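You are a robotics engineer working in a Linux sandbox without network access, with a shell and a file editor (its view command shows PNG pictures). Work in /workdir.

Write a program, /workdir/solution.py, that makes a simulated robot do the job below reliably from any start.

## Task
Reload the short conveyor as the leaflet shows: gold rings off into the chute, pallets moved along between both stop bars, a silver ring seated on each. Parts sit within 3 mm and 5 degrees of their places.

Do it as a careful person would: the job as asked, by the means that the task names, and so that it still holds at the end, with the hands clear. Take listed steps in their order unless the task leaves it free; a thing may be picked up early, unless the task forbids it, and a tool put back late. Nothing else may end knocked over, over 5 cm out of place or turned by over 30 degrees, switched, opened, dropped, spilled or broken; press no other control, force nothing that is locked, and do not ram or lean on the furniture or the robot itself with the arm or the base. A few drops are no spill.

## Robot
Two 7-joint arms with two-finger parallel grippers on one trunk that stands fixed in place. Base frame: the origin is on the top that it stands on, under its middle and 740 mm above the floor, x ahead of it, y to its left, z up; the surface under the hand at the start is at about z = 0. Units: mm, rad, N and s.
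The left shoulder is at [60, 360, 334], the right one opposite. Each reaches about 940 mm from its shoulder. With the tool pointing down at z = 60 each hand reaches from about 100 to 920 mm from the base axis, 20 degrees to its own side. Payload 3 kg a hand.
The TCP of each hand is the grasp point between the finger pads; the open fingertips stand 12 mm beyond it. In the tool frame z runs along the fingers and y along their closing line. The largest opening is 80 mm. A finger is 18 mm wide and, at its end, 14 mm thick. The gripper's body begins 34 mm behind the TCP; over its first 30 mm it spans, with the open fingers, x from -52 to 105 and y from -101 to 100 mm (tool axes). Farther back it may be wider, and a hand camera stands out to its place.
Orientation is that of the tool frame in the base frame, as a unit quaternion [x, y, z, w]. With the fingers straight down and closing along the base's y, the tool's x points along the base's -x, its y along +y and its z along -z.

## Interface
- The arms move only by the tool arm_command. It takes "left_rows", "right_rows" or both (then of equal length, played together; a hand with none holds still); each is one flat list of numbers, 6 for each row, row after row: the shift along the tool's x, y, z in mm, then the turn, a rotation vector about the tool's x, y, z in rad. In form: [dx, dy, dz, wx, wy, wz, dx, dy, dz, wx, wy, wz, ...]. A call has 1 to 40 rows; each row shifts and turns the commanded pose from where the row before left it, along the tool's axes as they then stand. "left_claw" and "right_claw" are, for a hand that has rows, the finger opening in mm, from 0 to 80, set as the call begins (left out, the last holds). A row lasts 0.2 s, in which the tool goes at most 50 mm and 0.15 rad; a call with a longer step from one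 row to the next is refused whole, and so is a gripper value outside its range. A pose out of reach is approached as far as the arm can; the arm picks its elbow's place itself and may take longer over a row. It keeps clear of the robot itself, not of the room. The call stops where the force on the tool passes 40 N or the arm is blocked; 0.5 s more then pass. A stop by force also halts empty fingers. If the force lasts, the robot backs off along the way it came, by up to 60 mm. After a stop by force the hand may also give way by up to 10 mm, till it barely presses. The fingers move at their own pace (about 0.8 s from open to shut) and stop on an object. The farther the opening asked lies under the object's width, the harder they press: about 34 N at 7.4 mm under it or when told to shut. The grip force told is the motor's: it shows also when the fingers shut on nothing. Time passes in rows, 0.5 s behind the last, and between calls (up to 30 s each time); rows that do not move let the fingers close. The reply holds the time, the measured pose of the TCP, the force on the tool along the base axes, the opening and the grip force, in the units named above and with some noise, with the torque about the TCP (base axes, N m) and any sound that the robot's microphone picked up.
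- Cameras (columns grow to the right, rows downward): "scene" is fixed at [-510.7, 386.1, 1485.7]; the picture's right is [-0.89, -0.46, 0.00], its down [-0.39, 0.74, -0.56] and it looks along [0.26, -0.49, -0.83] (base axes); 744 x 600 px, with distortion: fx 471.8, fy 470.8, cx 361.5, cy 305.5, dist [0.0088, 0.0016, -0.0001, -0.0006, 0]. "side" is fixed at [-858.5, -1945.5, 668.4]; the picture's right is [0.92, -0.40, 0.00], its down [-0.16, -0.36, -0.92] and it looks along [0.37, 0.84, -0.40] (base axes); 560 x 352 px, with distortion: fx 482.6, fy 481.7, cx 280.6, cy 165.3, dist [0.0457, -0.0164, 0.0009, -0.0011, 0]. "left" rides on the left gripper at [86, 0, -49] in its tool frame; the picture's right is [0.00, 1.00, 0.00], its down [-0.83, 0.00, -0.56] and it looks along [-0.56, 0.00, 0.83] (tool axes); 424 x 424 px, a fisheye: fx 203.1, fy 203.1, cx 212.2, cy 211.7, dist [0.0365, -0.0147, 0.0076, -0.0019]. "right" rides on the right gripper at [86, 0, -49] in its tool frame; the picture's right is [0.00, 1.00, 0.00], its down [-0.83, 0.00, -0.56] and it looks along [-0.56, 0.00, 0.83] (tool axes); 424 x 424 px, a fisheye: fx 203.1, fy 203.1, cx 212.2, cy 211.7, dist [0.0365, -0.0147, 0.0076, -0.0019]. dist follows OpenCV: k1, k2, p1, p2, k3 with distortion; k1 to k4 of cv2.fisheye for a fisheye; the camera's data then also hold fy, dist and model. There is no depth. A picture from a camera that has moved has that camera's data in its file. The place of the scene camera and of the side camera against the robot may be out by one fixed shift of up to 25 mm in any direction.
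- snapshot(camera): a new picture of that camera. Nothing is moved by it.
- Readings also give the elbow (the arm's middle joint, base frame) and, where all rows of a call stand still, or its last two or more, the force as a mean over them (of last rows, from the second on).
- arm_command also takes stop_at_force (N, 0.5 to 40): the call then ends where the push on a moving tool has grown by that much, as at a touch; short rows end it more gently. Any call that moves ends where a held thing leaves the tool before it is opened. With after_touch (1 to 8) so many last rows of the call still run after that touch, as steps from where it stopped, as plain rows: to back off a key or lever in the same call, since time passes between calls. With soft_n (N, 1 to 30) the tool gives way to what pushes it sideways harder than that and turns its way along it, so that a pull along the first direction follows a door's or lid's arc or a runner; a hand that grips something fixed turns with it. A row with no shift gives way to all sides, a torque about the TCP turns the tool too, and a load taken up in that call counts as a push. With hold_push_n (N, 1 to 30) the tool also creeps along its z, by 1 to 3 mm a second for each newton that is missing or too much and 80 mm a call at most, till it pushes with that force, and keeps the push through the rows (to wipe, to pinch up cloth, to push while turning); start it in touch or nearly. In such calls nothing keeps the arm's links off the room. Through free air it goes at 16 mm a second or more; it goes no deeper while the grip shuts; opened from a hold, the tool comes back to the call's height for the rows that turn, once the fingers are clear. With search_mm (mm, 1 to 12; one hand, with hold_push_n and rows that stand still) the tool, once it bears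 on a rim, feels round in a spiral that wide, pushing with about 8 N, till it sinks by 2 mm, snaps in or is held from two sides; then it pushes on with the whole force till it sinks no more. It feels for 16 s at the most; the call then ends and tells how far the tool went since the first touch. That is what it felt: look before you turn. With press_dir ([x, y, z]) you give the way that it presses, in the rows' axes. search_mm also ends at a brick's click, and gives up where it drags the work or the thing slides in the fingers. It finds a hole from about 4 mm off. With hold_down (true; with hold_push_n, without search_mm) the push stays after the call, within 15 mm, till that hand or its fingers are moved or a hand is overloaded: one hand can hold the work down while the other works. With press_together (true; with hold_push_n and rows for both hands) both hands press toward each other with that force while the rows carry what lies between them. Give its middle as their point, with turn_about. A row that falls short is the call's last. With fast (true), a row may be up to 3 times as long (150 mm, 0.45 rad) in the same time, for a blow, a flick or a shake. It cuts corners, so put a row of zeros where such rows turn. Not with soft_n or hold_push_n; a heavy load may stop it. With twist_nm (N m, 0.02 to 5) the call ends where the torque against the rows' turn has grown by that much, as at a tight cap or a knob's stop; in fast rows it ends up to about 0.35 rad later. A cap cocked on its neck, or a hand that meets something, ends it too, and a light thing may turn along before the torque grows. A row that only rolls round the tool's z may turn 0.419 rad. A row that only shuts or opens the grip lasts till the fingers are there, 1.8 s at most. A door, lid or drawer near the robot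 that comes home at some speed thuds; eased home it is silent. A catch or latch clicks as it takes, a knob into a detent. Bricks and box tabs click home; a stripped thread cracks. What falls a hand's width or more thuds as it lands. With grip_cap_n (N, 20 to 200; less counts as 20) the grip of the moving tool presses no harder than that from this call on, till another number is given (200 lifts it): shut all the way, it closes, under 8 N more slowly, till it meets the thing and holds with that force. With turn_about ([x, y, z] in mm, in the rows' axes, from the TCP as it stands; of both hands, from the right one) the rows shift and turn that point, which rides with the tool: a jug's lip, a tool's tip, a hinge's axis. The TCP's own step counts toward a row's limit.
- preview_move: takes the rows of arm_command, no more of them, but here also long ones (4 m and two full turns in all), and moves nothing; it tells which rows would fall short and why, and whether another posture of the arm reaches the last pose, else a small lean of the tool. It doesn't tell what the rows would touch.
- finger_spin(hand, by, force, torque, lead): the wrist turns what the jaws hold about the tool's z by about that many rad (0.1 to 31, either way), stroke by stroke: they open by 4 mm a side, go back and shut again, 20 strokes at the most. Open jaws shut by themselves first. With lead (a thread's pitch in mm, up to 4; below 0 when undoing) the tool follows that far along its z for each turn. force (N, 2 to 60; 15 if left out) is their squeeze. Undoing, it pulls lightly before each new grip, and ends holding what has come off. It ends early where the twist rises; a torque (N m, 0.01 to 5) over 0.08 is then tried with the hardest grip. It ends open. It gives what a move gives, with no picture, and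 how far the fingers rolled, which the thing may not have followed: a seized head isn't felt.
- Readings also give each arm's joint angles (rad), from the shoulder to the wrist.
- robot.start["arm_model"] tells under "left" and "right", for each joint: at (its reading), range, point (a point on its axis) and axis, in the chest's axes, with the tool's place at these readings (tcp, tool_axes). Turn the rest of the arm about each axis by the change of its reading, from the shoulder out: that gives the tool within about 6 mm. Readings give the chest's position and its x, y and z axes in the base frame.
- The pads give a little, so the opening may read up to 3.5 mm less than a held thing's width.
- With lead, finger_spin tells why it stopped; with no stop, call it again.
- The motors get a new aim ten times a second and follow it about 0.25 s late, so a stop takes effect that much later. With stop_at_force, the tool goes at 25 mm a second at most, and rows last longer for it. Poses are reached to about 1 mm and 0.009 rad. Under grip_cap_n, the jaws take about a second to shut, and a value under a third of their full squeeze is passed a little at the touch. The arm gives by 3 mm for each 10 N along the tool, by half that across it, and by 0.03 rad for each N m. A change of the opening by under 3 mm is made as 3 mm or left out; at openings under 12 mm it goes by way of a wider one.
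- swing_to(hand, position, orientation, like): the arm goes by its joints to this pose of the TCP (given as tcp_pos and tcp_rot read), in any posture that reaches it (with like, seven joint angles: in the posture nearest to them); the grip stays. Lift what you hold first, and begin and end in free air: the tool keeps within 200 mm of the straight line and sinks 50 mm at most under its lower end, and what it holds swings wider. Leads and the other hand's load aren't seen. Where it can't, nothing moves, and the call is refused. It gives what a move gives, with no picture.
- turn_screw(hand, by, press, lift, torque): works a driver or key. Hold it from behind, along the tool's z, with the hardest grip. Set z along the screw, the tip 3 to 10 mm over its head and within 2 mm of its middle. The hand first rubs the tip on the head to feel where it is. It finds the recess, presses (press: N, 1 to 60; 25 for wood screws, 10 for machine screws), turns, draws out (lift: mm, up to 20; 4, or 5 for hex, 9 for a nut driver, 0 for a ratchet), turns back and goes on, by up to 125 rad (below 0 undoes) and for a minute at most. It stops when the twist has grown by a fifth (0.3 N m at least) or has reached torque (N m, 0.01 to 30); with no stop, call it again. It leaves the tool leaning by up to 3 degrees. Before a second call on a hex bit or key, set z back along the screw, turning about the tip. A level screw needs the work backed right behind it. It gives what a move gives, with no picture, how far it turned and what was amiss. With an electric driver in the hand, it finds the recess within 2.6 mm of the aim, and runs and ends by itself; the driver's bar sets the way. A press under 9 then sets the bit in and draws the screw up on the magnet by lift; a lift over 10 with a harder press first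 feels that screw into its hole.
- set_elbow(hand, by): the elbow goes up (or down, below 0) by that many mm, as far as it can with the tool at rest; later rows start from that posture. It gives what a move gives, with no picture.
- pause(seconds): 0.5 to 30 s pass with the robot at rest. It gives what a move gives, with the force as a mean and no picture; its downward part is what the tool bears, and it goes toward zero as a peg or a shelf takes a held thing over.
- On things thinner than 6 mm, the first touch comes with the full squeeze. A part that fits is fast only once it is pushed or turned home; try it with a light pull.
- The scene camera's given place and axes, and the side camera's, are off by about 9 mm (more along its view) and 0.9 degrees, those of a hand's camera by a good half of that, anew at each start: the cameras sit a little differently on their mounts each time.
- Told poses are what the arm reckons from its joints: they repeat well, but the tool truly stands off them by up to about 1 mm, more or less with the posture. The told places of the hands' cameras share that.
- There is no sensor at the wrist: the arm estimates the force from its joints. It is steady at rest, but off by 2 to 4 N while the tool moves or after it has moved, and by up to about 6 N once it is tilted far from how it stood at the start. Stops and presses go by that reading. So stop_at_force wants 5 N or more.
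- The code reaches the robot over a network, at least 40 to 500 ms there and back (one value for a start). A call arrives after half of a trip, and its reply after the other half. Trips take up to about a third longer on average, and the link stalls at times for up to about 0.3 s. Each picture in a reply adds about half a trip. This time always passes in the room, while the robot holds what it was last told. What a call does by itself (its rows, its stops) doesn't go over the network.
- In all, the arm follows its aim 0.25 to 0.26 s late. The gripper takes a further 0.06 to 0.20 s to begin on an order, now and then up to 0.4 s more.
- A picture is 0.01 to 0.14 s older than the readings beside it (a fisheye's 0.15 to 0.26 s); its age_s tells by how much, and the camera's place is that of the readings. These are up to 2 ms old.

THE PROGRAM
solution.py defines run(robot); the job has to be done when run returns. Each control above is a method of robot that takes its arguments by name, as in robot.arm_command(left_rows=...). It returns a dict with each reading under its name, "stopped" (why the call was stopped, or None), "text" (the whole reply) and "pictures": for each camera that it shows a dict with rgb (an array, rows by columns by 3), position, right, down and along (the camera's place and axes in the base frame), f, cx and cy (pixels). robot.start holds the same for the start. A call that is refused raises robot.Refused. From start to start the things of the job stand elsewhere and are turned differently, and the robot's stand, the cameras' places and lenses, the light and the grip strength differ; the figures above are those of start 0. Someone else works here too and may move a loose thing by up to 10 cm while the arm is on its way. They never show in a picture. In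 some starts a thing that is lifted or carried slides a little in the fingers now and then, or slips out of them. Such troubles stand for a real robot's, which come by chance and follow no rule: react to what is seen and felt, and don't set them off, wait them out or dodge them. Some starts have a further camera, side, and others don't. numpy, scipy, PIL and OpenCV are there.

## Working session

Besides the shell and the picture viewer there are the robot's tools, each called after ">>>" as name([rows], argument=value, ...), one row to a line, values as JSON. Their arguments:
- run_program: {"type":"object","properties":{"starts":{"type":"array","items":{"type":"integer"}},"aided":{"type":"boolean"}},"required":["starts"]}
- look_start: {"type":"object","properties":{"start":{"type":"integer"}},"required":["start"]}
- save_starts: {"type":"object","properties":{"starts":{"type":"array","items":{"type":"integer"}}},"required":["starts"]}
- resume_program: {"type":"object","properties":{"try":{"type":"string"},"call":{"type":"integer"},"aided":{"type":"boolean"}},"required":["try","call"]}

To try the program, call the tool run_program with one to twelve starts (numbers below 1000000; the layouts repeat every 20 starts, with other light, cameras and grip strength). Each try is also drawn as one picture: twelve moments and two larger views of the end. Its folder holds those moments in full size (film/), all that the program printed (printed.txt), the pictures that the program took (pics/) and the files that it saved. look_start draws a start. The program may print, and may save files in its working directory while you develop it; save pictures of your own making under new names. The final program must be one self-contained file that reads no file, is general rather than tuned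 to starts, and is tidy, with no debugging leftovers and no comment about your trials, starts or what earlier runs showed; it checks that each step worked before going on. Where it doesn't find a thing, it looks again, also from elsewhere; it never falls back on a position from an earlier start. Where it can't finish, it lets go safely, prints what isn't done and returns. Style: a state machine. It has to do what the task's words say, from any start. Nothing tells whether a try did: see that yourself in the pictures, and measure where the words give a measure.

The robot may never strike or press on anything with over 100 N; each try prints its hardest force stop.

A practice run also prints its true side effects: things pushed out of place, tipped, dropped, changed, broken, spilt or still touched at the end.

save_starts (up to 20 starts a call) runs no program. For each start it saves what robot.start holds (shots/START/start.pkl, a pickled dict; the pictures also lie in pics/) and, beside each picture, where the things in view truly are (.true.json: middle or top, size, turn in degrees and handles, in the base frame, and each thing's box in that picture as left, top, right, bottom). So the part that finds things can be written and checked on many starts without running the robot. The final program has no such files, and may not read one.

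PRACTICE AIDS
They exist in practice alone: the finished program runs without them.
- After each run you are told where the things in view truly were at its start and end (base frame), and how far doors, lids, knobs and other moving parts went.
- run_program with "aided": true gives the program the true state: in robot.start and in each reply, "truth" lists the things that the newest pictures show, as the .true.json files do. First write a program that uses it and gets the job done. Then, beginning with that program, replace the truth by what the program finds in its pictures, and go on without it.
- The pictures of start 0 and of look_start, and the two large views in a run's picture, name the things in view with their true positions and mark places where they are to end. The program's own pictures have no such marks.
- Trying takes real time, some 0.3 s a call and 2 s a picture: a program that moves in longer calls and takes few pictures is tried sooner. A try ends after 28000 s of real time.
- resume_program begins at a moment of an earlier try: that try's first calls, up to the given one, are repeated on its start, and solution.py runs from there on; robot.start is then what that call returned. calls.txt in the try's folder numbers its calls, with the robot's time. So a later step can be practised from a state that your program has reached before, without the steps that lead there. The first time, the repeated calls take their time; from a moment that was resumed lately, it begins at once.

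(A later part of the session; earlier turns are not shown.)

```bash
cd /workdir; python3 - <<'E'
import json,glob,pickle
for s in range(20):
    th={}
    for f in glob.glob(f'shots/{s}/pics/*.true.json'):
        for t in json.load(open(f))['things']:
            th[(t['name'],tuple(t['centre']))]=t
    d=pickle.load(open(f'shots/{s}/start.pkl','rb'))
    print('==',s,d['left_tcp_pos'],d['right_tcp_pos'],d['chest position'],list(d['pictures']), d['left_tcp_rot'],d['right_tcp_rot'])
    for k in sorted(th):
        t=th[k]
        print('   ',t['name'],t['centre'],t['size'],t['yaw'])
E
```

```text
== 0 [557.5, 375.4, 278.3] [555.5, -133.5, 266.9] [-0.2, 0.0, 334.0] ['scene', 'right', 'left', 'side'] [0.0, 1.0, 0.0, 0.0] [0.0, 1.0, 0.0, 0.0]
    accordion spring [318.0, -419.0, 15.0] [11.0, 9.0, 19.0] -90.0
    accordion spring [362.0, -419.0, 15.0] [11.0, 9.0, 19.0] -90.0
    blank tray [471.0, -229.0, 6.0] [280.0, 100.0, 11.0] -92.0
    conveyor leaflet [648.0, 45.0, 133.0] [420.0, 193.0, 265.0] -91.0
    gold hub ring [308.0, 175.0, 98.0] [58.0, 57.0, 22.0] 180.0
    gold hub ring [308.0, 285.0, 98.0] [58.0, 57.0, 22.0] 180.0
    gold hub ring [310.0, 399.0, 98.0] [58.0, 57.0, 22.0] 180.0
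    red stop bar [468.0, 118.0, 24.0] [16.0, 116.0, 36.0] -90.0
    silver hub ring [469.0, -319.0, 15.0] [58.0, 57.0, 22.0] 178.0
    silver hub ring [471.0, -229.0, 15.0] [58.0, 57.0, 22.0] 178.0
    silver hub ring [474.0, -139.0, 15.0] [58.0, 57.0, 22.0] 178.0
    small pallet [308.0, 175.0, 71.0] [104.0, 104.0, 57.0] -90.0
    small pallet [308.0, 285.0, 71.0] [104.0, 104.0, 57.0] -90.0
    small pallet [310.0, 399.0, 71.0] [104.0, 104.0, 57.0] -90.0
    yellow stop bar [468.0, 62.0, 24.0] [16.0, 116.0, 36.0] -90.0
== 1 [459.9, 292.6, 353.7] [553.4, -83.8, 307.3] [-0.0, -0.1, 333.9] ['scene', 'right', 'left', 'side'] [0.001, 1.0, 0.0, 0.0] [0.0, 1.0, 0.0, 0.0]
    blank tray [456.0, -216.0, 6.0] [280.0, 100.0, 11.0] -89.0
    conveyor leaflet [642.0, 60.0, 133.0] [420.0, 193.0, 265.0] -90.0
    gold hub ring [308.0, 175.0, 98.0] [58.0, 57.0, 22.0] 180.0
    gold hub ring [308.0, 285.0, 98.0] [58.0, 57.0, 22.0] 180.0
    gold hub ring [308.0, 395.0, 98.0] [58.0, 57.0, 22.0] 180.0
    red stop bar [468.0, 118.0, 24.0] [16.0, 116.0, 36.0] -90.0
    silver hub ring [455.0, -126.0, 15.0] [58.0, 57.0, 22.0] -179.0
    silver hub ring [456.0, -216.0, 15.0] [58.0, 57.0, 22.0] -179.0
    silver hub ring [458.0, -306.0, 15.0] [58.0, 57.0, 22.0] -179.0
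    small pallet [308.0, 175.0, 71.0] [104.0, 104.0, 57.0] -90.0
    small pallet [308.0, 285.0, 71.0] [104.0, 104.0, 57.0] -90.0
    small pallet [308.0, 395.0, 71.0] [104.0, 104.0, 57.0] -90.0
    yellow stop bar [468.0, 62.0, 24.0] [16.0, 116.0, 36.0] -90.0
== 2 [486.9, 206.3, 321.7] [587.4, -252.9, 283.7] [-0.1, 0.2, 334.0] ['scene', 'right', 'left', 'side'] [0.0, 1.0, 0.0, 0.0] [0.0, 1.0, 0.0, 0.0]
    accordion spring [312.0, -469.0, 15.0] [11.0, 9.0, 19.0] -90.0
    blank tray [419.0, -287.0, 6.0] [280.0, 100.0, 11.0] -87.0
    conveyor leaflet [598.0, -5.0, 133.0] [420.0, 193.0, 265.0] -91.0
    gold hub ring [258.0, 125.0, 98.0] [58.0, 57.0, 22.0] 180.0
    gold hub ring [258.0, 235.0, 98.0] [58.0, 57.0, 22.0] 180.0
    gold hub ring [258.0, 345.0, 98.0] [58.0, 57.0, 22.0] 180.0
    red stop bar [418.0, 68.0, 24.0] [16.0, 116.0, 36.0] -90.0
    silver hub ring [414.0, -197.0, 15.0] [58.0, 57.0, 22.0] -177.0
    silver hub ring [419.0, -287.0, 15.0] [58.0, 57.0, 22.0] -177.0
    silver hub ring [423.0, -376.0, 15.0] [58.0, 57.0, 22.0] -177.0
    small pallet [258.0, 125.0, 71.0] [104.0, 104.0, 57.0] -90.0
    small pallet [258.0, 235.0, 71.0] [104.0, 104.0, 57.0] -90.0
    small pallet [258.0, 345.0, 71.0] [104.0, 104.0, 57.0] -90.0
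    yellow stop bar [418.0, 12.0, 24.0] [16.0, 116.0, 36.0] -90.0
== 3 [617.4, 278.5, 277.3] [603.3, -270.6, 276.1] [0.1, 0.0, 334.0] ['scene', 'right', 'left', 'side'] [0.0, 1.0, 0.0, 0.0] [0.0, 1.0, 0.0, 0.0]
    accordion spring [362.0, -519.0, 15.0] [11.0, 9.0, 19.0] -90.0
    blank tray [438.0, -252.0, 6.0] [280.0, 100.0, 11.0] -79.0
    conveyor leaflet [642.0, -40.0, 133.0] [420.0, 193.0, 265.0] -90.0
    gold hub ring [308.0, 75.0, 98.0] [58.0, 57.0, 22.0] 180.0
    gold hub ring [308.0, 185.0, 98.0] [58.0, 57.0, 22.0] 180.0
    gold hub ring [308.0, 295.0, 98.0] [58.0, 57.0, 22.0] 180.0
    red stop bar [468.0, 18.0, 24.0] [16.0, 116.0, 36.0] -90.0
    silver hub ring [420.0, -164.0, 15.0] [58.0, 57.0, 22.0] -169.0
    silver hub ring [438.0, -252.0, 15.0] [58.0, 57.0, 22.0] -169.0
    silver hub ring [455.0, -340.0, 15.0] [58.0, 57.0, 22.0] -169.0
    small pallet [308.0, 75.0, 71.0] [104.0, 104.0, 57.0] -90.0
    small pallet [308.0, 185.0, 71.0] [104.0, 104.0, 57.0] -90.0
    small pallet [308.0, 295.0, 71.0] [104.0, 104.0, 57.0] -90.0
    yellow stop bar [468.0, -38.0, 24.0] [16.0, 116.0, 36.0] -90.0
== 4 [596.2, 342.6, 287.7] [507.8, -180.6, 309.8] [0.0, -0.1, 334.2] ['scene', 'right', 'left', 'side'] [0.0, 1.0, 0.0, 0.0] [0.0, 1.0, 0.0, 0.0]
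    blank tray [393.0, -243.0, 6.0] [280.0, 100.0, 11.0] -85.0
    conveyor leaflet [596.0, -28.0, 133.0] [420.0, 193.0, 265.0] -89.0
    gold hub ring [258.0, 125.0, 98.0] [58.0, 57.0, 22.0] 180.0
    gold hub ring [258.0, 235.0, 98.0] [58.0, 57.0, 22.0] 180.0
    gold hub ring [258.0, 345.0, 98.0] [58.0, 57.0, 22.0] 180.0
    red stop bar [418.0, 68.0, 24.0] [16.0, 116.0, 36.0] -90.0
    silver hub ring [385.0, -154.0, 15.0] [58.0, 57.0, 22.0] -175.0
    silver hub ring [393.0, -243.0, 15.0] [58.0, 57.0, 22.0] -175.0
    silver hub ring [401.0, -333.0, 15.0] [58.0, 57.0, 22.0] -175.0
    small pallet [258.0, 125.0, 71.0] [104.0, 104.0, 57.0] -90.0
    small pallet [258.0, 235.0, 71.0] [104.0, 104.0, 57.0] -90.0
    small pallet [258.0, 345.0, 71.0] [104.0, 104.0, 57.0] -90.0
    yellow stop bar [418.0, 12.0, 24.0] [16.0, 116.0, 36.0] -90.0
== 5 [582.9, 264.4, 361.3] [482.8, -196.8, 300.0] [-0.0, 0.3, 333.9] ['scene', 'right', 'left', 'side'] [0.0, 1.0, 0.0, 0.0] [0.0, 1.0, 0.0, 0.0]
    accordion spring [268.0, -469.0, 15.0] [11.0, 9.0, 19.0] -90.0
    accordion spring [312.0, -469.0, 15.0] [11.0, 9.0, 19.0] -90.0
    blank tray [394.0, -249.0, 6.0] [280.0, 100.0, 11.0] -89.0
    conveyor leaflet [590.0, -1.0, 133.0] [420.0, 193.0, 265.0] -90.0
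    gold hub ring [258.0, 125.0, 98.0] [58.0, 57.0, 22.0] 180.0
    gold hub ring [258.0, 235.0, 98.0] [58.0, 57.0, 22.0] 180.0
    gold hub ring [258.0, 345.0, 98.0] [58.0, 57.0, 22.0] 180.0
    red stop bar [418.0, 68.0, 24.0] [16.0, 116.0, 36.0] -90.0
    silver hub ring [392.0, -159.0, 15.0] [58.0, 57.0, 22.0] -179.0
    silver hub ring [394.0, -249.0, 15.0] [58.0, 57.0, 22.0] -179.0
    silver hub ring [396.0, -339.0, 15.0] [58.0, 57.0, 22.0] -179.0
    small pallet [258.0, 125.0, 71.0] [104.0, 104.0, 57.0] -90.0
    small pallet [258.0, 235.0, 71.0] [104.0, 104.0, 57.0] -90.0
    small pallet [258.0, 345.0, 71.0] [104.0, 104.0, 57.0] -90.0
    yellow stop bar [418.0, 12.0, 24.0] [16.0, 116.0, 36.0] -90.0
== 6 [470.6, 355.9, 336.7] [525.7, -8.6, 267.7] [0.1, -0.1, 334.1] ['scene', 'right', 'left', 'side'] [0.001, 1.0, 0.0, 0.001] [-0.001, 1.0, 0.0, 0.001]
    blank tray [406.0, -130.0, 6.0] [280.0, 100.0, 11.0] -91.0
    conveyor leaflet [593.0, 53.0, 133.0] [420.0, 193.0, 265.0] -91.0
    gold hub ring [258.0, 175.0, 98.0] [58.0, 57.0, 22.0] 180.0
    gold hub ring [258.0, 285.0, 98.0] [58.0, 57.0, 22.0] 180.0
    gold hub ring [258.0, 395.0, 98.0] [58.0, 57.0, 22.0] 180.0
    red stop bar [418.0, 118.0, 24.0] [16.0, 116.0, 36.0] -90.0
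    silver hub ring [404.0, -220.0, 15.0] [58.0, 57.0, 22.0] 179.0
    silver hub ring [406.0, -130.0, 15.0] [58.0, 57.0, 22.0] 179.0
    silver hub ring [408.0, -40.0, 15.0] [58.0, 57.0, 22.0] 179.0
    small pallet [258.0, 175.0, 71.0] [104.0, 104.0, 57.0] -90.0
    small pallet [258.0, 285.0, 71.0] [104.0, 104.0, 57.0] -90.0
    small pallet [258.0, 395.0, 71.0] [104.0, 104.0, 57.0] -90.0
    yellow stop bar [418.0, 62.0, 24.0] [16.0, 116.0, 36.0] -90.0
== 7 [563.1, 351.8, 282.1] [540.1, -214.8, 307.7] [0.1, 0.0, 334.1] ['scene', 'right', 'left', 'side'] [0.0, 1.0, 0.0, 0.0] [0.001, 1.0, 0.0, 0.0]
    accordion spring [318.0, -469.0, 15.0] [11.0, 9.0, 19.0] -90.0
    accordion spring [362.0, -469.0, 15.0] [11.0, 9.0, 19.0] -90.0
    blank tray [464.0, -249.0, 6.0] [280.0, 100.0, 11.0] -96.0
    conveyor leaflet [642.0, 10.0, 133.0] [420.0, 193.0, 265.0] -90.0
    gold hub ring [308.0, 125.0, 98.0] [58.0, 57.0, 22.0] 180.0
    gold hub ring [308.0, 235.0, 98.0] [58.0, 57.0, 22.0] 180.0
    gold hub ring [308.0, 345.0, 98.0] [58.0, 57.0, 22.0] 180.0
    red stop bar [468.0, 68.0, 24.0] [16.0, 116.0, 36.0] -90.0
    silver hub ring [454.0, -339.0, 15.0] [58.0, 57.0, 22.0] 174.0
    silver hub ring [464.0, -249.0, 15.0] [58.0, 57.0, 22.0] 174.0
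    silver hub ring [474.0, -160.0, 15.0] [58.0, 57.0, 22.0] 174.0
    small pallet [308.0, 125.0, 71.0] [104.0, 104.0, 57.0] -90.0
    small pallet [308.0, 235.0, 71.0] [104.0, 104.0, 57.0] -90.0
    small pallet [308.0, 345.0, 71.0] [104.0, 104.0, 57.0] -90.0
    yellow stop bar [468.0, 12.0, 24.0] [16.0, 116.0, 36.0] -90.0
== 8 [611.6, 308.8, 352.4] [541.9, -241.9, 359.4] [0.2, 0.0, 334.0] ['scene', 'right', 'left', 'side'] [0.001, 1.0, 0.0, 0.0] [0.001, 1.0, 0.0, 0.0]
    blank tray [457.0, -213.0, 6.0] [280.0, 100.0, 11.0] -83.0
    conveyor leaflet [650.0, -28.0, 133.0] [420.0, 193.0, 265.0] -89.0
    gold hub ring [308.0, 75.0, 98.0] [58.0, 57.0, 22.0] 180.0
    gold hub ring [308.0, 185.0, 98.0] [58.0, 57.0, 22.0] 180.0
    gold hub ring [308.0, 295.0, 98.0] [58.0, 57.0, 22.0] 180.0
    red stop bar [468.0, 18.0, 24.0] [16.0, 116.0, 36.0] -90.0
    silver hub ring [446.0, -124.0, 15.0] [58.0, 57.0, 22.0] -173.0
    silver hub ring [457.0, -213.0, 15.0] [58.0, 57.0, 22.0] -173.0
    silver hub ring [467.0, -303.0, 15.0] [58.0, 57.0, 22.0] -173.0
    small pallet [308.0, 75.0, 71.0] [104.0, 104.0, 57.0] -90.0
    small pallet [308.0, 185.0, 71.0] [104.0, 104.0, 57.0] -90.0
    small pallet [308.0, 295.0, 71.0] [104.0, 104.0, 57.0] -90.0
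    yellow stop bar [468.0, -38.0, 24.0] [16.0, 116.0, 36.0] -90.0
== 9 [588.6, 274.4, 350.0] [598.0, -198.0, 331.3] [0.1, -0.0, 333.9] ['scene', 'right', 'left', 'side'] [0.0, 1.0, 0.0, 0.0] [0.0, 1.0, 0.0, 0.0]
    blank tray [436.0, -249.0, 6.0] [280.0, 100.0, 11.0] -76.0
    conveyor leaflet [649.0, -40.0, 133.0] [420.0, 193.0, 265.0] -90.0
    gold hub ring [308.0, 75.0, 98.0] [58.0, 57.0, 22.0] 180.0
    gold hub ring [308.0, 185.0, 98.0] [58.0, 57.0, 22.0] 180.0
    gold hub ring [308.0, 295.0, 98.0] [58.0, 57.0, 22.0] 180.0
    red stop bar [468.0, 18.0, 24.0] [16.0, 116.0, 36.0] -90.0
    silver hub ring [415.0, -161.0, 15.0] [58.0, 57.0, 22.0] -166.0
    silver hub ring [436.0, -249.0, 15.0] [58.0, 57.0, 22.0] -166.0
    silver hub ring [458.0, -336.0, 15.0] [58.0, 57.0, 22.0] -166.0
    small pallet [308.0, 75.0, 71.0] [104.0, 104.0, 57.0] -90.0
    small pallet [308.0, 185.0, 71.0] [104.0, 104.0, 57.0] -90.0
    small pallet [308.0, 295.0, 71.0] [104.0, 104.0, 57.0] -90.0
    yellow stop bar [468.0, -38.0, 24.0] [16.0, 116.0, 36.0] -90.0
== 10 [476.9, 293.2, 279.8] [611.4, -180.4, 299.6] [-0.0, -0.0, 333.9] ['scene', 'right', 'left', 'side'] [-0.002, 1.0, -0.001, -0.001] [0.0, 1.0, 0.0, 0.0]
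    accordion spring [362.0, -419.0, 15.0] [11.0, 9.0, 19.0] -90.0
    blank tray [470.0, -218.0, 6.0] [280.0, 100.0, 11.0] -90.0
    conveyor leaflet [642.0, 60.0, 133.0] [420.0, 193.0, 265.0] -90.0
    gold hub ring [308.0, 175.0, 98.0] [58.0, 57.0, 22.0] 180.0
    gold hub ring [308.0, 285.0, 98.0] [58.0, 57.0, 22.0] 180.0
    gold hub ring [308.0, 395.0, 98.0] [58.0, 57.0, 22.0] 180.0
    red stop bar [468.0, 118.0, 24.0] [16.0, 116.0, 36.0] -90.0
    silver hub ring [469.0, -128.0, 15.0] [58.0, 57.0, 22.0] -180.0
    silver hub ring [470.0, -308.0, 15.0] [58.0, 57.0, 22.0] -180.0
    silver hub ring [470.0, -218.0, 15.0] [58.0, 57.0, 22.0] -180.0
    small pallet [308.0, 175.0, 71.0] [104.0, 104.0, 57.0] -90.0
    small pallet [308.0, 285.0, 71.0] [104.0, 104.0, 57.0] -90.0
    small pallet [308.0, 395.0, 71.0] [104.0, 104.0, 57.0] -90.0
    yellow stop bar [468.0, 62.0, 24.0] [16.0, 116.0, 36.0] -90.0
== 11 [474.8, 296.7, 291.6] [539.4, -150.0, 285.6] [-0.0, 0.1, 333.9] ['scene', 'right', 'left', 'side'] [0.0, 1.0, 0.0, 0.0] [0.0, 1.0, 0.001, 0.0]
    accordion spring [312.0, -419.0, 15.0] [11.0, 9.0, 19.0] -90.0
    blank tray [406.0, -227.0, 6.0] [280.0, 100.0, 11.0] -95.0
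    conveyor leaflet [600.0, 41.0, 133.0] [420.0, 193.0, 265.0] -90.0
    gold hub ring [258.0, 175.0, 98.0] [58.0, 57.0, 22.0] 180.0
    gold hub ring [258.0, 285.0, 98.0] [58.0, 57.0, 22.0] 180.0
    gold hub ring [258.0, 395.0, 98.0] [58.0, 57.0, 22.0] 180.0
    red stop bar [418.0, 118.0, 24.0] [16.0, 116.0, 36.0] -90.0
    silver hub ring [398.0, -317.0, 15.0] [58.0, 57.0, 22.0] 175.0
    silver hub ring [406.0, -227.0, 15.0] [58.0, 57.0, 22.0] 175.0
    silver hub ring [413.0, -137.0, 15.0] [58.0, 57.0, 22.0] 175.0
    small pallet [258.0, 175.0, 71.0] [104.0, 104.0, 57.0] -90.0
    small pallet [258.0, 285.0, 71.0] [104.0, 104.0, 57.0] -90.0
    small pallet [258.0, 395.0, 71.0] [104.0, 104.0, 57.0] -90.0
    yellow stop bar [418.0, 62.0, 24.0] [16.0, 116.0, 36.0] -90.0
== 12 [498.3, 228.8, 307.9] [540.2, -255.5, 363.5] [-0.0, -0.0, 334.1] ['scene', 'right', 'left', 'side'] [0.0, 1.0, 0.0, 0.0] [0.001, 1.0, -0.001, 0.0]
    blank tray [434.0, -209.0, 6.0] [280.0, 100.0, 11.0] -80.0
    conveyor leaflet [642.0, -40.0, 133.0] [420.0, 193.0, 265.0] -90.0
    gold hub ring [308.0, 75.0, 98.0] [58.0, 57.0, 22.0] 180.0
    gold hub ring [308.0, 185.0, 98.0] [58.0, 57.0, 22.0] 180.0
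    gold hub ring [308.0, 295.0, 98.0] [58.0, 57.0, 22.0] 180.0
    red stop bar [468.0, 18.0, 24.0] [16.0, 116.0, 36.0] -90.0
    silver hub ring [419.0, -119.0, 15.0] [58.0, 57.0, 22.0] -170.0
    silver hub ring [434.0, -208.0, 15.0] [58.0, 57.0, 22.0] -170.0
    silver hub ring [449.0, -297.0, 15.0] [58.0, 57.0, 22.0] -170.0
    small pallet [308.0, 75.0, 71.0] [104.0, 104.0, 57.0] -90.0
    small pallet [308.0, 185.0, 71.0] [104.0, 104.0, 57.0] -90.0
    small pallet [308.0, 295.0, 71.0] [104.0, 104.0, 57.0] -90.0
    yellow stop bar [468.0, -38.0, 24.0] [16.0, 116.0, 36.0] -90.0
== 13 [549.1, 268.8, 347.2] [518.2, -207.6, 315.4] [0.2, 0.0, 333.9] ['scene', 'right', 'left', 'side'] [0.0, 1.0, 0.0, 0.0] [0.001, 1.0, 0.0, 0.0]
    accordion spring [312.0, -469.0, 15.0] [11.0, 9.0, 19.0] -90.0
    blank tray [392.0, -237.0, 6.0] [280.0, 100.0, 11.0] -82.0
    conveyor leaflet [590.0, 15.0, 133.0] [420.0, 193.0, 265.0] -90.0
    gold hub ring [258.0, 125.0, 98.0] [58.0, 57.0, 22.0] 180.0
    gold hub ring [258.0, 235.0, 98.0] [58.0, 57.0, 22.0] 180.0
    gold hub ring [258.0, 345.0, 98.0] [58.0, 57.0, 22.0] 180.0
    red stop bar [418.0, 68.0, 24.0] [16.0, 116.0, 36.0] -90.0
    silver hub ring [380.0, -148.0, 15.0] [58.0, 57.0, 22.0] -172.0
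    silver hub ring [392.0, -237.0, 15.0] [58.0, 57.0, 22.0] -172.0
    silver hub ring [404.0, -326.0, 15.0] [58.0, 57.0, 22.0] -172.0
    small pallet [258.0, 125.0, 71.0] [104.0, 104.0, 57.0] -90.0
    small pallet [258.0, 235.0, 71.0] [104.0, 104.0, 57.0] -90.0
    small pallet [258.0, 345.0, 71.0] [104.0, 104.0, 57.0] -90.0
    yellow stop bar [418.0, 12.0, 24.0] [16.0, 116.0, 36.0] -90.0
== 14 [586.2, 261.3, 300.5] [610.0, -172.7, 264.1] [0.2, 0.0, 334.0] ['scene', 'right', 'left', 'side'] [0.0, 1.0, 0.0, 0.0] [0.0, 1.0, 0.0, 0.0]
    blank tray [422.0, -210.0, 6.0] [280.0, 100.0, 11.0] -91.0
    conveyor leaflet [591.0, -13.0, 133.0] [420.0, 193.0, 265.0] -90.0
    gold hub ring [258.0, 75.0, 98.0] [58.0, 57.0, 22.0] 180.0
    gold hub ring [258.0, 185.0, 98.0] [58.0, 57.0, 22.0] 180.0
    gold hub ring [258.0, 295.0, 98.0] [58.0, 57.0, 22.0] 180.0
    red stop bar [418.0, 18.0, 24.0] [16.0, 116.0, 36.0] -90.0
    silver hub ring [420.0, -300.0, 15.0] [58.0, 57.0, 22.0] 179.0
    silver hub ring [422.0, -210.0, 15.0] [58.0, 57.0, 22.0] 179.0
    silver hub ring [424.0, -120.0, 15.0] [58.0, 57.0, 22.0] 179.0
    small pallet [258.0, 75.0, 71.0] [104.0, 104.0, 57.0] -90.0
    small pallet [258.0, 185.0, 71.0] [104.0, 104.0, 57.0] -90.0
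    small pallet [258.0, 295.0, 71.0] [104.0, 104.0, 57.0] -90.0
    yellow stop bar [418.0, -38.0, 24.0] [16.0, 116.0, 36.0] -90.0
== 15 [602.6, 265.8, 310.1] [635.7, -174.1, 298.4] [-0.0, -0.1, 334.0] ['scene', 'right', 'left', 'side'] [0.0, 1.0, 0.0, 0.001] [-0.001, 1.0, 0.0, -0.001]
    blank tray [401.0, -248.0, 6.0] [280.0, 100.0, 11.0] -89.0
    conveyor leaflet [593.0, 62.0, 133.0] [420.0, 193.0, 265.0] -92.0
    gold hub ring [258.0, 125.0, 98.0] [58.0, 57.0, 22.0] 180.0
    gold hub ring [258.0, 235.0, 98.0] [58.0, 57.0, 22.0] 180.0
    gold hub ring [258.0, 345.0, 98.0] [58.0, 57.0, 22.0] 180.0
    red stop bar [418.0, 68.0, 24.0] [16.0, 116.0, 36.0] -90.0
    silver hub ring [400.0, -158.0, 15.0] [58.0, 57.0, 22.0] -179.0
    silver hub ring [401.0, -248.0, 15.0] [58.0, 57.0, 22.0] -179.0
    silver hub ring [402.0, -338.0, 15.0] [58.0, 57.0, 22.0] -179.0
    small pallet [258.0, 125.0, 71.0] [104.0, 104.0, 57.0] -90.0
    small pallet [258.0, 235.0, 71.0] [104.0, 104.0, 57.0] -90.0
    small pallet [258.0, 345.0, 71.0] [104.0, 104.0, 57.0] -90.0
    yellow stop bar [418.0, 12.0, 24.0] [16.0, 116.0, 36.0] -90.0
== 16 [607.6, 230.5, 273.6] [618.4, -322.6, 345.9] [0.0, -0.0, 334.0] ['scene', 'right', 'left', 'side'] [0.0, 1.0, 0.0, 0.0] [0.0, 1.0, 0.0, 0.001]
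    blank tray [473.0, -332.0, 6.0] [280.0, 100.0, 11.0] -89.0
    conveyor leaflet [642.0, -40.0, 133.0] [420.0, 193.0, 265.0] -90.0
    gold hub ring [308.0, 75.0, 98.0] [58.0, 57.0, 22.0] 180.0
    gold hub ring [308.0, 185.0, 98.0] [58.0, 57.0, 22.0] 180.0
    gold hub ring [308.0, 295.0, 98.0] [58.0, 57.0, 22.0] 180.0
    red stop bar [468.0, 18.0, 24.0] [16.0, 116.0, 36.0] -90.0
    silver hub ring [471.0, -242.0, 15.0] [58.0, 57.0, 22.0] -179.0
    silver hub ring [473.0, -332.0, 15.0] [58.0, 57.0, 22.0] -179.0
    silver hub ring [475.0, -422.0, 15.0] [58.0, 57.0, 22.0] -179.0
    small pallet [308.0, 75.0, 71.0] [104.0, 104.0, 57.0] -90.0
    small pallet [308.0, 185.0, 71.0] [104.0, 104.0, 57.0] -90.0
    small pallet [308.0, 295.0, 71.0] [104.0, 104.0, 57.0] -90.0
    yellow stop bar [468.0, -38.0, 24.0] [16.0, 116.0, 36.0] -90.0
== 17 [595.9, 260.5, 307.3] [504.7, -155.5, 311.8] [-0.1, -0.2, 334.0] ['scene', 'right', 'left', 'side'] [0.0, 1.0, 0.0, 0.0] [-0.001, 1.0, 0.0, 0.0]
    blank tray [476.0, -268.0, 6.0] [280.0, 100.0, 11.0] -91.0
    conveyor leaflet [642.0, -14.0, 133.0] [420.0, 193.0, 265.0] -89.0
    gold hub ring [308.0, 235.0, 98.0] [58.0, 57.0, 22.0] 180.0
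    gold hub ring [308.0, 345.0, 98.0] [58.0, 57.0, 22.0] 180.0
    gold hub ring [309.0, 121.0, 98.0] [58.0, 57.0, 22.0] 179.0
    red stop bar [468.0, 68.0, 24.0] [16.0, 116.0, 36.0] -90.0
    silver hub ring [475.0, -358.0, 15.0] [58.0, 57.0, 22.0] 179.0
    silver hub ring [476.0, -268.0, 15.0] [58.0, 57.0, 22.0] 179.0
    silver hub ring [477.0, -178.0, 15.0] [58.0, 57.0, 22.0] 179.0
    small pallet [308.0, 235.0, 71.0] [104.0, 104.0, 57.0] -90.0
    small pallet [308.0, 345.0, 71.0] [104.0, 104.0, 57.0] -90.0
    small pallet [309.0, 121.0, 71.0] [104.0, 104.0, 57.0] -91.0
    yellow stop bar [468.0, 12.0, 24.0] [16.0, 116.0, 36.0] -90.0
== 18 [581.4, 220.1, 354.9] [523.2, -209.8, 291.6] [0.2, 0.0, 334.1] ['scene', 'right', 'left', 'side'] [0.0, 1.0, 0.0, 0.0] [0.0, 1.0, 0.0, 0.0]
    accordion spring [362.0, -519.0, 15.0] [11.0, 9.0, 19.0] -90.0
    blank tray [451.0, -310.0, 6.0] [280.0, 100.0, 11.0] -99.0
    conveyor leaflet [642.0, -57.0, 133.0] [420.0, 193.0, 265.0] -90.0
    gold hub ring [308.0, 75.0, 98.0] [58.0, 57.0, 22.0] 180.0
    gold hub ring [308.0, 185.0, 98.0] [58.0, 57.0, 22.0] 180.0
    gold hub ring [308.0, 295.0, 98.0] [58.0, 57.0, 22.0] 180.0
    red stop bar [468.0, 18.0, 24.0] [16.0, 116.0, 36.0] -90.0
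    silver hub ring [437.0, -399.0, 15.0] [58.0, 57.0, 22.0] 171.0
    silver hub ring [451.0, -310.0, 15.0] [58.0, 57.0, 22.0] 171.0
    silver hub ring [464.0, -221.0, 15.0] [58.0, 57.0, 22.0] 171.0
    small pallet [308.0, 75.0, 71.0] [104.0, 104.0, 57.0] -90.0
    small pallet [308.0, 185.0, 71.0] [104.0, 104.0, 57.0] -90.0
    small pallet [308.0, 295.0, 71.0] [104.0, 104.0, 57.0] -90.0
    yellow stop bar [468.0, -38.0, 24.0] [16.0, 116.0, 36.0] -90.0
== 19 [566.3, 295.2, 279.9] [621.4, -283.2, 316.3] [-0.1, 0.2, 334.1] ['scene', 'right', 'left', 'side'] [0.0, 1.0, 0.0, 0.0] [0.0, 1.0, 0.0, 0.0]
    blank tray [388.0, -299.0, 6.0] [280.0, 100.0, 11.0] -103.0
    conveyor leaflet [594.0, -21.0, 133.0] [420.0, 193.0, 265.0] -89.0
    gold hub ring [258.0, 125.0, 98.0] [58.0, 57.0, 22.0] 180.0
    gold hub ring [258.0, 235.0, 98.0] [58.0, 57.0, 22.0] 180.0
    gold hub ring [258.0, 345.0, 98.0] [58.0, 57.0, 22.0] 180.0
    red stop bar [418.0, 68.0, 24.0] [16.0, 116.0, 36.0] -90.0
    silver hub ring [367.0, -387.0, 15.0] [58.0, 57.0, 22.0] 167.0
    silver hub ring [388.0, -299.0, 15.0] [58.0, 57.0, 22.0] 167.0
    silver hub ring [409.0, -212.0, 15.0] [58.0, 57.0, 22.0] 167.0
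    small pallet [258.0, 125.0, 71.0] [104.0, 104.0, 57.0] -90.0
    small pallet [258.0, 235.0, 71.0] [104.0, 104.0, 57.0] -90.0
    small pallet [258.0, 345.0, 71.0] [104.0, 104.0, 57.0] -90.0
    yellow stop bar [418.0, 12.0, 24.0] [16.0, 116.0, 36.0] -90.0
```

```bash
cd /workdir; mkdir -p v; python3 - <<'E'
import pickle,cv2,numpy as np
ims=[]
for s in range(20):
    d=pickle.load(open(f'shots/{s}/start.pkl','rb'))
    im=d['pictures']['scene']['rgb'][:,:,::-1]
    print(s,im.shape,d['pictures']['scene']['position'],d['pictures']['left']['rgb'].shape,d['pictures']['left']['f'])
    ims.append(cv2.resize(im,(744,600)))
for k in range(0,20,4):
    cv2.imwrite(f'v/scene{k}.png',np.vstack([np.hstack(ims[k:k+2]),np.hstack(ims[k+2:k+4])]))
E
```

```text
0 (600, 744, 3) [-510.7  386.1 1485.7] (424, 424, 3) 203.1
1 (600, 744, 3) [-71.    2.2 867. ] (424, 424, 3) 203.1
2 (600, 744, 3) [-712.9  228.6 1517. ] (424, 424, 3) 203.1
3 (600, 744, 3) [-1067.3   344.3  1097.4] (424, 424, 3) 203.1
4 (600, 744, 3) [-1037.5   399.5  1171.8] (424, 424, 3) 203.1
5 (600, 744, 3) [  214.5 -2080.4  1517.8] (424, 424, 3) 203.1
6 (600, 744, 3) [-82.1  26.1 861. ] (424, 424, 3) 203.1
7 (600, 744, 3) [-1089.2   400.3  1068.1] (424, 424, 3) 203.1
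8 (600, 744, 3) [ -178.3 -2132.4  1551. ] (424, 424, 3) 203.1
9 (600, 744, 3) [-653.   320.9 1414.3] (424, 424, 3) 203.1
10 (600, 744, 3) [-75.4  18.1 864.7] (424, 424, 3) 203.1
11 (600, 744, 3) [ 428.   451.4 1364.7] (424, 424, 3) 203.1
12 (600, 744, 3) [-612.   407.3 1348. ] (424, 424, 3) 203.1
13 (600, 744, 3) [   73.9 -1792.3  1323. ] (424, 424, 3) 203.1
14 (600, 744, 3) [-1013.2   375.2  1168. ] (424, 424, 3) 203.1
15 (600, 744, 3) [-1007.3   393.7  1206.5] (424, 424, 3) 203.1
16 (600, 744, 3) [-454.   352.6 1465.5] (424, 424, 3) 203.1
17 (600, 744, 3) [-587.8  352.  1455.4] (424, 424, 3) 203.1
18 (600, 744, 3) [-493.2  354.2 1444.2] (424, 424, 3) 203.1
19 (600, 744, 3) [  108.2 -2184.1  1439.9] (424, 424, 3) 203.1
```

View /workdir/v/scene0.png

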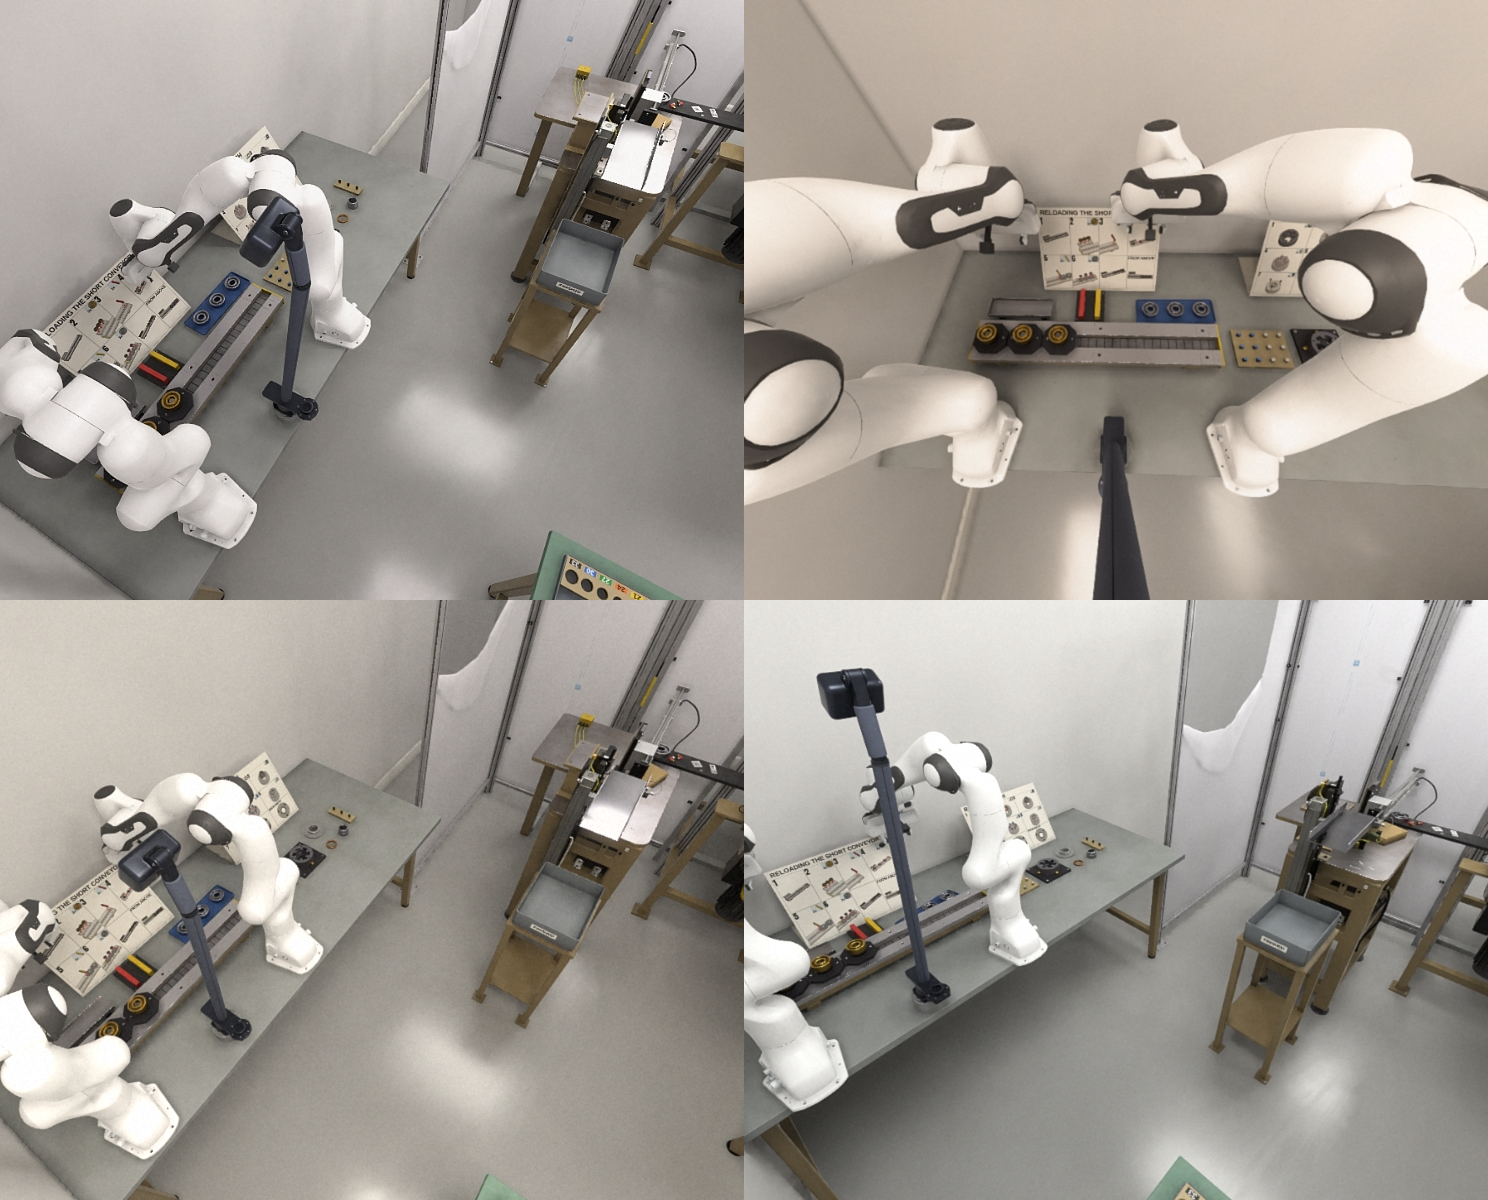

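>>> look_start(start=1)

```text
time: 0.0
left_tcp_pos: [459.9, 292.6, 353.7]
left_tcp_rot: [0.001, 1.0, 0.0, 0.0]
left_force: [0.0, 0.0, 0.0]
left_wrist_torque: [0.0, 0.0, 0.0]
left_grip_width: 80.0
left_finger_force: 0.1
left_joint angles: [0.113, -0.454, 0.049, 2.477, 0.023, 1.119, 0.147]
left_elbow: [-4.0, 362.9, 654.0]
right_tcp_pos: [553.4, -83.8, 307.3]
right_tcp_rot: [0.0, 1.0, 0.0, 0.0]
right_force: [0.0, 0.0, 0.0]
right_wrist_torque: [0.0, 0.0, 0.0]
right_grip_width: 80.0
right_finger_force: 0.0
right_joint angles: [0.428, 0.077, 0.084, 2.039, -0.007, 1.026, 0.517]
right_elbow: [153.9, -309.9, 643.2]
chest position: [-0.0, -0.1, 333.9]
chest axes: [[1.0, -0.0004, 0.0], [0.0004, 1.0, 0.0], [0.0, 0.0, 1.0]]
head pan, tilt: [0.024, 1.011]
pictures: runs/002_start1/pics/000_scene.png, runs/002_start1/pics/000_right.png, runs/002_start1/pics/000_left.png, runs/002_start1/pics/000_side.png
```

```bash
cd /workdir; cat > lib0.py <<'E'
import numpy as np, cv2, pickle
from scipy.spatial.transform import Rotation as Rot
DOWN = np.array([[-1.,0,0],[0,1,0],[0,0,-1]])
def ori(yaw=0., pitch=0., roll=0.):
    # yaw about base z (deg); pitch>0 leans the fingers toward +x (before yaw)
    return (Rot.from_euler('z',yaw,degrees=True)*Rot.from_euler('x',roll,degrees=True)*Rot.from_euler('y',-pitch,degrees=True)).as_matrix()@DOWN
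class R:
    def __init__(s, robot):
        s.r=robot; s.last=robot.start; s.n=0; s.log=[]
        s.cmd={h:s.meas(h) for h in('left','right')}
    def meas(s,h):
        return np.array(s.last[h+'_tcp_pos'],float), Rot.from_quat(s.last[h+'_tcp_rot']).as_matrix()
    def rows(s,h,p,Rm,step=45.,astep=0.14,n=None):
        p0,R0=s.cmd[h]; p=np.array(p,float)
        w=Rot.from_matrix(R0.T@Rm).as_rotvec()
        if n is None: n=max(1,int(np.ceil(max(np.linalg.norm(p-p0)/step,np.linalg.norm(w)/astep))))
        out=[];Rc=R0
        for i in range(n):
            out+=list(Rc.T@(p-p0)/n)+list(w/n); Rc=Rc@Rot.from_rotvec(w/n).as_matrix()
        return [float(x) for x in out]
    def go(s,h,p,Rm=None,claw=None,step=45.,**kw):
        if Rm is None: Rm=s.cmd[h][1]
        rows=s.rows(h,p,Rm,step)
        while rows:
            a={h+'_rows':rows[:240]}; rows=rows[240:]
            if claw is not None: a[h+'_claw']=claw
            s.last=s.r.arm_command(**a,**kw)
            if s.last['stopped']: break
        s.cmd[h]=(np.array(p,float),Rm)
        if s.last['stopped']: s.cmd[h]=s.meas(h)
        m=s.meas(h)
        print('go',h,np.round(p,1),'->',m[0],'aerr',np.round(Rot.from_matrix(m[1]@Rm.T).as_rotvec(),3),'F',s.last[h+'_force'],'w',s.last[h+'_grip_width'],s.last['stopped'],list(s.last.get('pictures',{})),'t',s.last['time'])
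        return s.last
    def snap(s,cam,tag=''):
        r=s.r.snapshot(camera=cam)
        s.n+=1
        pickle.dump(dict(pic=r['pictures'][cam],truth=r.get('truth'),read={k:v for k,v in s.last.items() if k not in('pictures',)}),open(f'snap_{s.n:03d}_{cam}{tag}.pkl','wb'))
        return r
E
cat > body.py <<'E'
def run(robot):
    s=R(robot)
    print(robot.start.get('truth'))
    # leaflet centre 642,60 at start 1
    s.go('right',[450,-250,300],ori())
    r=s.go('left',[450,250,330],ori())
    print(r['text']); print(r.keys())
    for y in (200,130):
        s.go('left',[560,y,230],ori(0,20)); s.snap('left')
        s.go('left',[520,y,150],ori(0,20)); s.snap('left')
        s.go('left',[500,y,230],ori(0,20))
    s.go('left',[450,330,300],ori())
    for y in (-80,-10,60):
        s.go('right',[560,y,230],ori(0,20)); s.snap('right')
        s.go('right',[520,y,150],ori(0,20)); s.snap('right')
        s.go('right',[500,y,230],ori(0,20))
    for y in (60,-50,-160,-270):
        s.go('right',[330,y,200],ori(0,-25)); s.snap('right')
    s.go('right',[400,-300,300],ori())
    for y in (390,280,170):
        s.go('left',[330,y,220],ori(0,-25)); s.snap('left')
    s.go('left',[460,100,160],ori(0,-20)); s.snap('left')
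    s.go('left',[460,300,160],ori(0,-20)); s.snap('left')
    s.snap('scene')
E
cat lib0.py body.py > solution.py
```

```text
(no output)
```

>>> run_program(starts=[1], aided=true)

```text
start 1: the program ran to its end; ended at 52 s after 48 calls; force stops 0; side effects: none; picture: runs/003_start1/film.png
truly, at the start (base frame, mm): gold hub ring middle [308.0, 175.0, 98.0], turned 180.0 degrees; small pallet middle [308.0, 175.0, 71.0], turned -90.0 degrees; silver hub ring middle [455.0, -126.0, 15.0], turned -179.0 degrees; gold hub ring middle [308.0, 285.0, 98.0], turned 180.0 degrees; small pallet middle [308.0, 285.0, 71.0], turned -90.0 degrees; silver hub ring middle [456.0, -216.0, 15.0], turned -179.0 degrees; gold hub ring middle [308.0, 395.0, 98.0], turned 180.0 degrees; small pallet middle [308.0, 395.0, 71.0], turned -90.0 degrees; silver hub ring middle [458.0, -306.0, 15.0], turned -179.0 degrees; red stop bar middle [468.0, 118.0, 24.0], turned -90.0 degrees; yellow stop bar middle [468.0, 62.0, 24.0], turned -90.0 degrees; conveyor leaflet middle [642.0, 60.0, 133.0], turned -90.0 degrees; blank tray middle [456.0, -216.0, 6.0], turned -89.0 degrees
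truly, at the end (base frame, mm): gold hub ring middle [308.0, 175.0, 98.0], turned 180.0 degrees; small pallet middle [308.0, 175.0, 71.0], turned -90.0 degrees; silver hub ring middle [455.0, -126.0, 15.0], turned -179.0 degrees; gold hub ring middle [308.0, 285.0, 98.0], turned 180.0 degrees; small pallet middle [308.0, 285.0, 71.0], turned -90.0 degrees; silver hub ring middle [456.0, -216.0, 15.0], turned -179.0 degrees; gold hub ring middle [308.0, 395.0, 98.0], turned 180.0 degrees; small pallet middle [308.0, 395.0, 71.0], turned -90.0 degrees; silver hub ring middle [458.0, -306.0, 15.0], turned -179.0 degrees; red stop bar middle [468.0, 118.0, 24.0], turned -90.0 degrees; yellow stop bar middle [468.0, 62.0, 24.0], turned -90.0 degrees; conveyor leaflet middle [642.0, 60.0, 133.0], turned -90.0 degrees; accordion spring middle [362.0, -419.0, 15.0], turned -90.0 degrees; blank tray middle [456.0, -216.0, 6.0], turned -89.0 degrees; accordion spring middle [318.0, -419.0, 15.0], turned -90.0 degrees; accordion spring middle [362.0, -463.0, 15.0], turned -90.0 degrees
 aerr [-0.002 -0.003  0.002] F [0.9, 0.3, -0.5] w 80.0 None [] t 11.5
go left [500 130 230] -> [499.  130.6 230.5] aerr [-0.004 -0.001  0.001] F [0.9, 1.3, -1.1] w 80.0 None [] t 13.2
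go left [450 330 300] -> [449.6 329.6 300.9] aerr [-0.002 -0.006  0.   ] F [1.2, 1.8, -0.3] w 80.0 None [] t 15.0
go right [560 -80 230] -> [559.7 -78.9 230.1] aerr [-0.004  0.001  0.001] F [-0.8, 0.5, 1.9] w 80.0 None [] t 16.8
go right [520 -80 150] -> [519.5 -79.  149.2] aerr [-0.    -0.001  0.002] F [1.6, 1.8, -0.6] w 80.0 None [] t 18.4
go right [500 -80 230] -> [499.3 -79.7 229.6] aerr [ 0.002 -0.001  0.002] F [-2.4, -0.1, -1.7] w 80.0 None [] t 20.0
go right [560 -10 230] -> [559.9  -9.2 229.5] aerr [-0.004  0.003 -0.001] F [-0.7, 1.5, -0.2] w 80.0 None [] t 21.4
go right [520 -10 150] -> [519.9 -10.  149.6] aerr [ 0.    -0.003  0.   ] F [-1.6, 0.1, 1.2] w 80.0 None [] t 23.0
go right [500 -10 230] -> [499.4  -8.6 229.5] aerr [-0.     0.001  0.002] F [0.1, -0.1, -0.3] w 80.0 None [] t 25.4
go right [560  60 230] -> [559.8  60.1 230.1] aerr [-0.    -0.001  0.002] F [-1.2, 0.4, 1.4] w 80.0 None [] t 27.5
go right [520  60 150] -> [519.4  60.4 149.8] aerr [-0.    -0.003  0.002] F [-1.4, 0.4, 1.3] w 80.0 None [] t 29.1
go right [500  60 230] -> [499.6  60.2 230.1] aerr [-0.    -0.001  0.002] F [0.5, 0.2, -0.7] w 80.0 None [] t 30.9
go right [330  60 200] -> [329.3  60.5 200.6] aerr [ 0.    -0.003  0.   ] F [-0.9, -1.0, -0.3] w 80.0 None [] t 32.9
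go right [330 -50 200] -> [329.5 -50.2 200.3] aerr [ 0.002 -0.001 -0.   ] F [0.9, -2.6, -1.2] w 80.0 None [] t 34.8
go right [ 330 -160  200] -> [ 330.5 -160.   200.1] aerr [-0.002 -0.001  0.   ] F [0.0, 1.4, -1.5] w 80.0 None [] t 37.4
go right [ 330 -270  200] -> [ 329.5 -269.7  199.9] aerr [ 0.002 -0.001  0.002] F [-0.3, 0.5, 0.5] w 80.0 None [] t 39.2
go right [ 400 -300  300] -> [ 400.1 -299.4  301. ] aerr [0.002 0.006 0.002] F [-0.5, -0.1, -1.7] w 80.0 None [] t 41.2
go left [330 390 220] -> [329.3 390.5 220.7] aerr [-0.004 -0.003  0.001] F [3.2, 0.9, 0.8] w 80.0 None [] t 42.8
go left [330 280 220] -> [328.8 279.6 220.6] aerr [ 0.002 -0.001 -0.   ] F [2.5, 1.1, 0.2] w 80.0 None [] t 44.7
go left [330 170 220] -> [329.5 169.8 220.3] aerr [ 0.002 -0.001 -0.   ] F [1.6, 2.0, -1.5] w 80.0 None [] t 46.5
go left [460 100 160] -> [460.2  99.9 159.7] aerr [-0.002  0.005 -0.002] F [1.2, -0.6, 0.2] w 80.0 None [] t 48.5
go left [460 300 160] -> [459.2 300.4 160.6] aerr [-0.006  0.001 -0.001] F [1.5, 0.5, -0.8] w 80.0 None [] t 50.7
```

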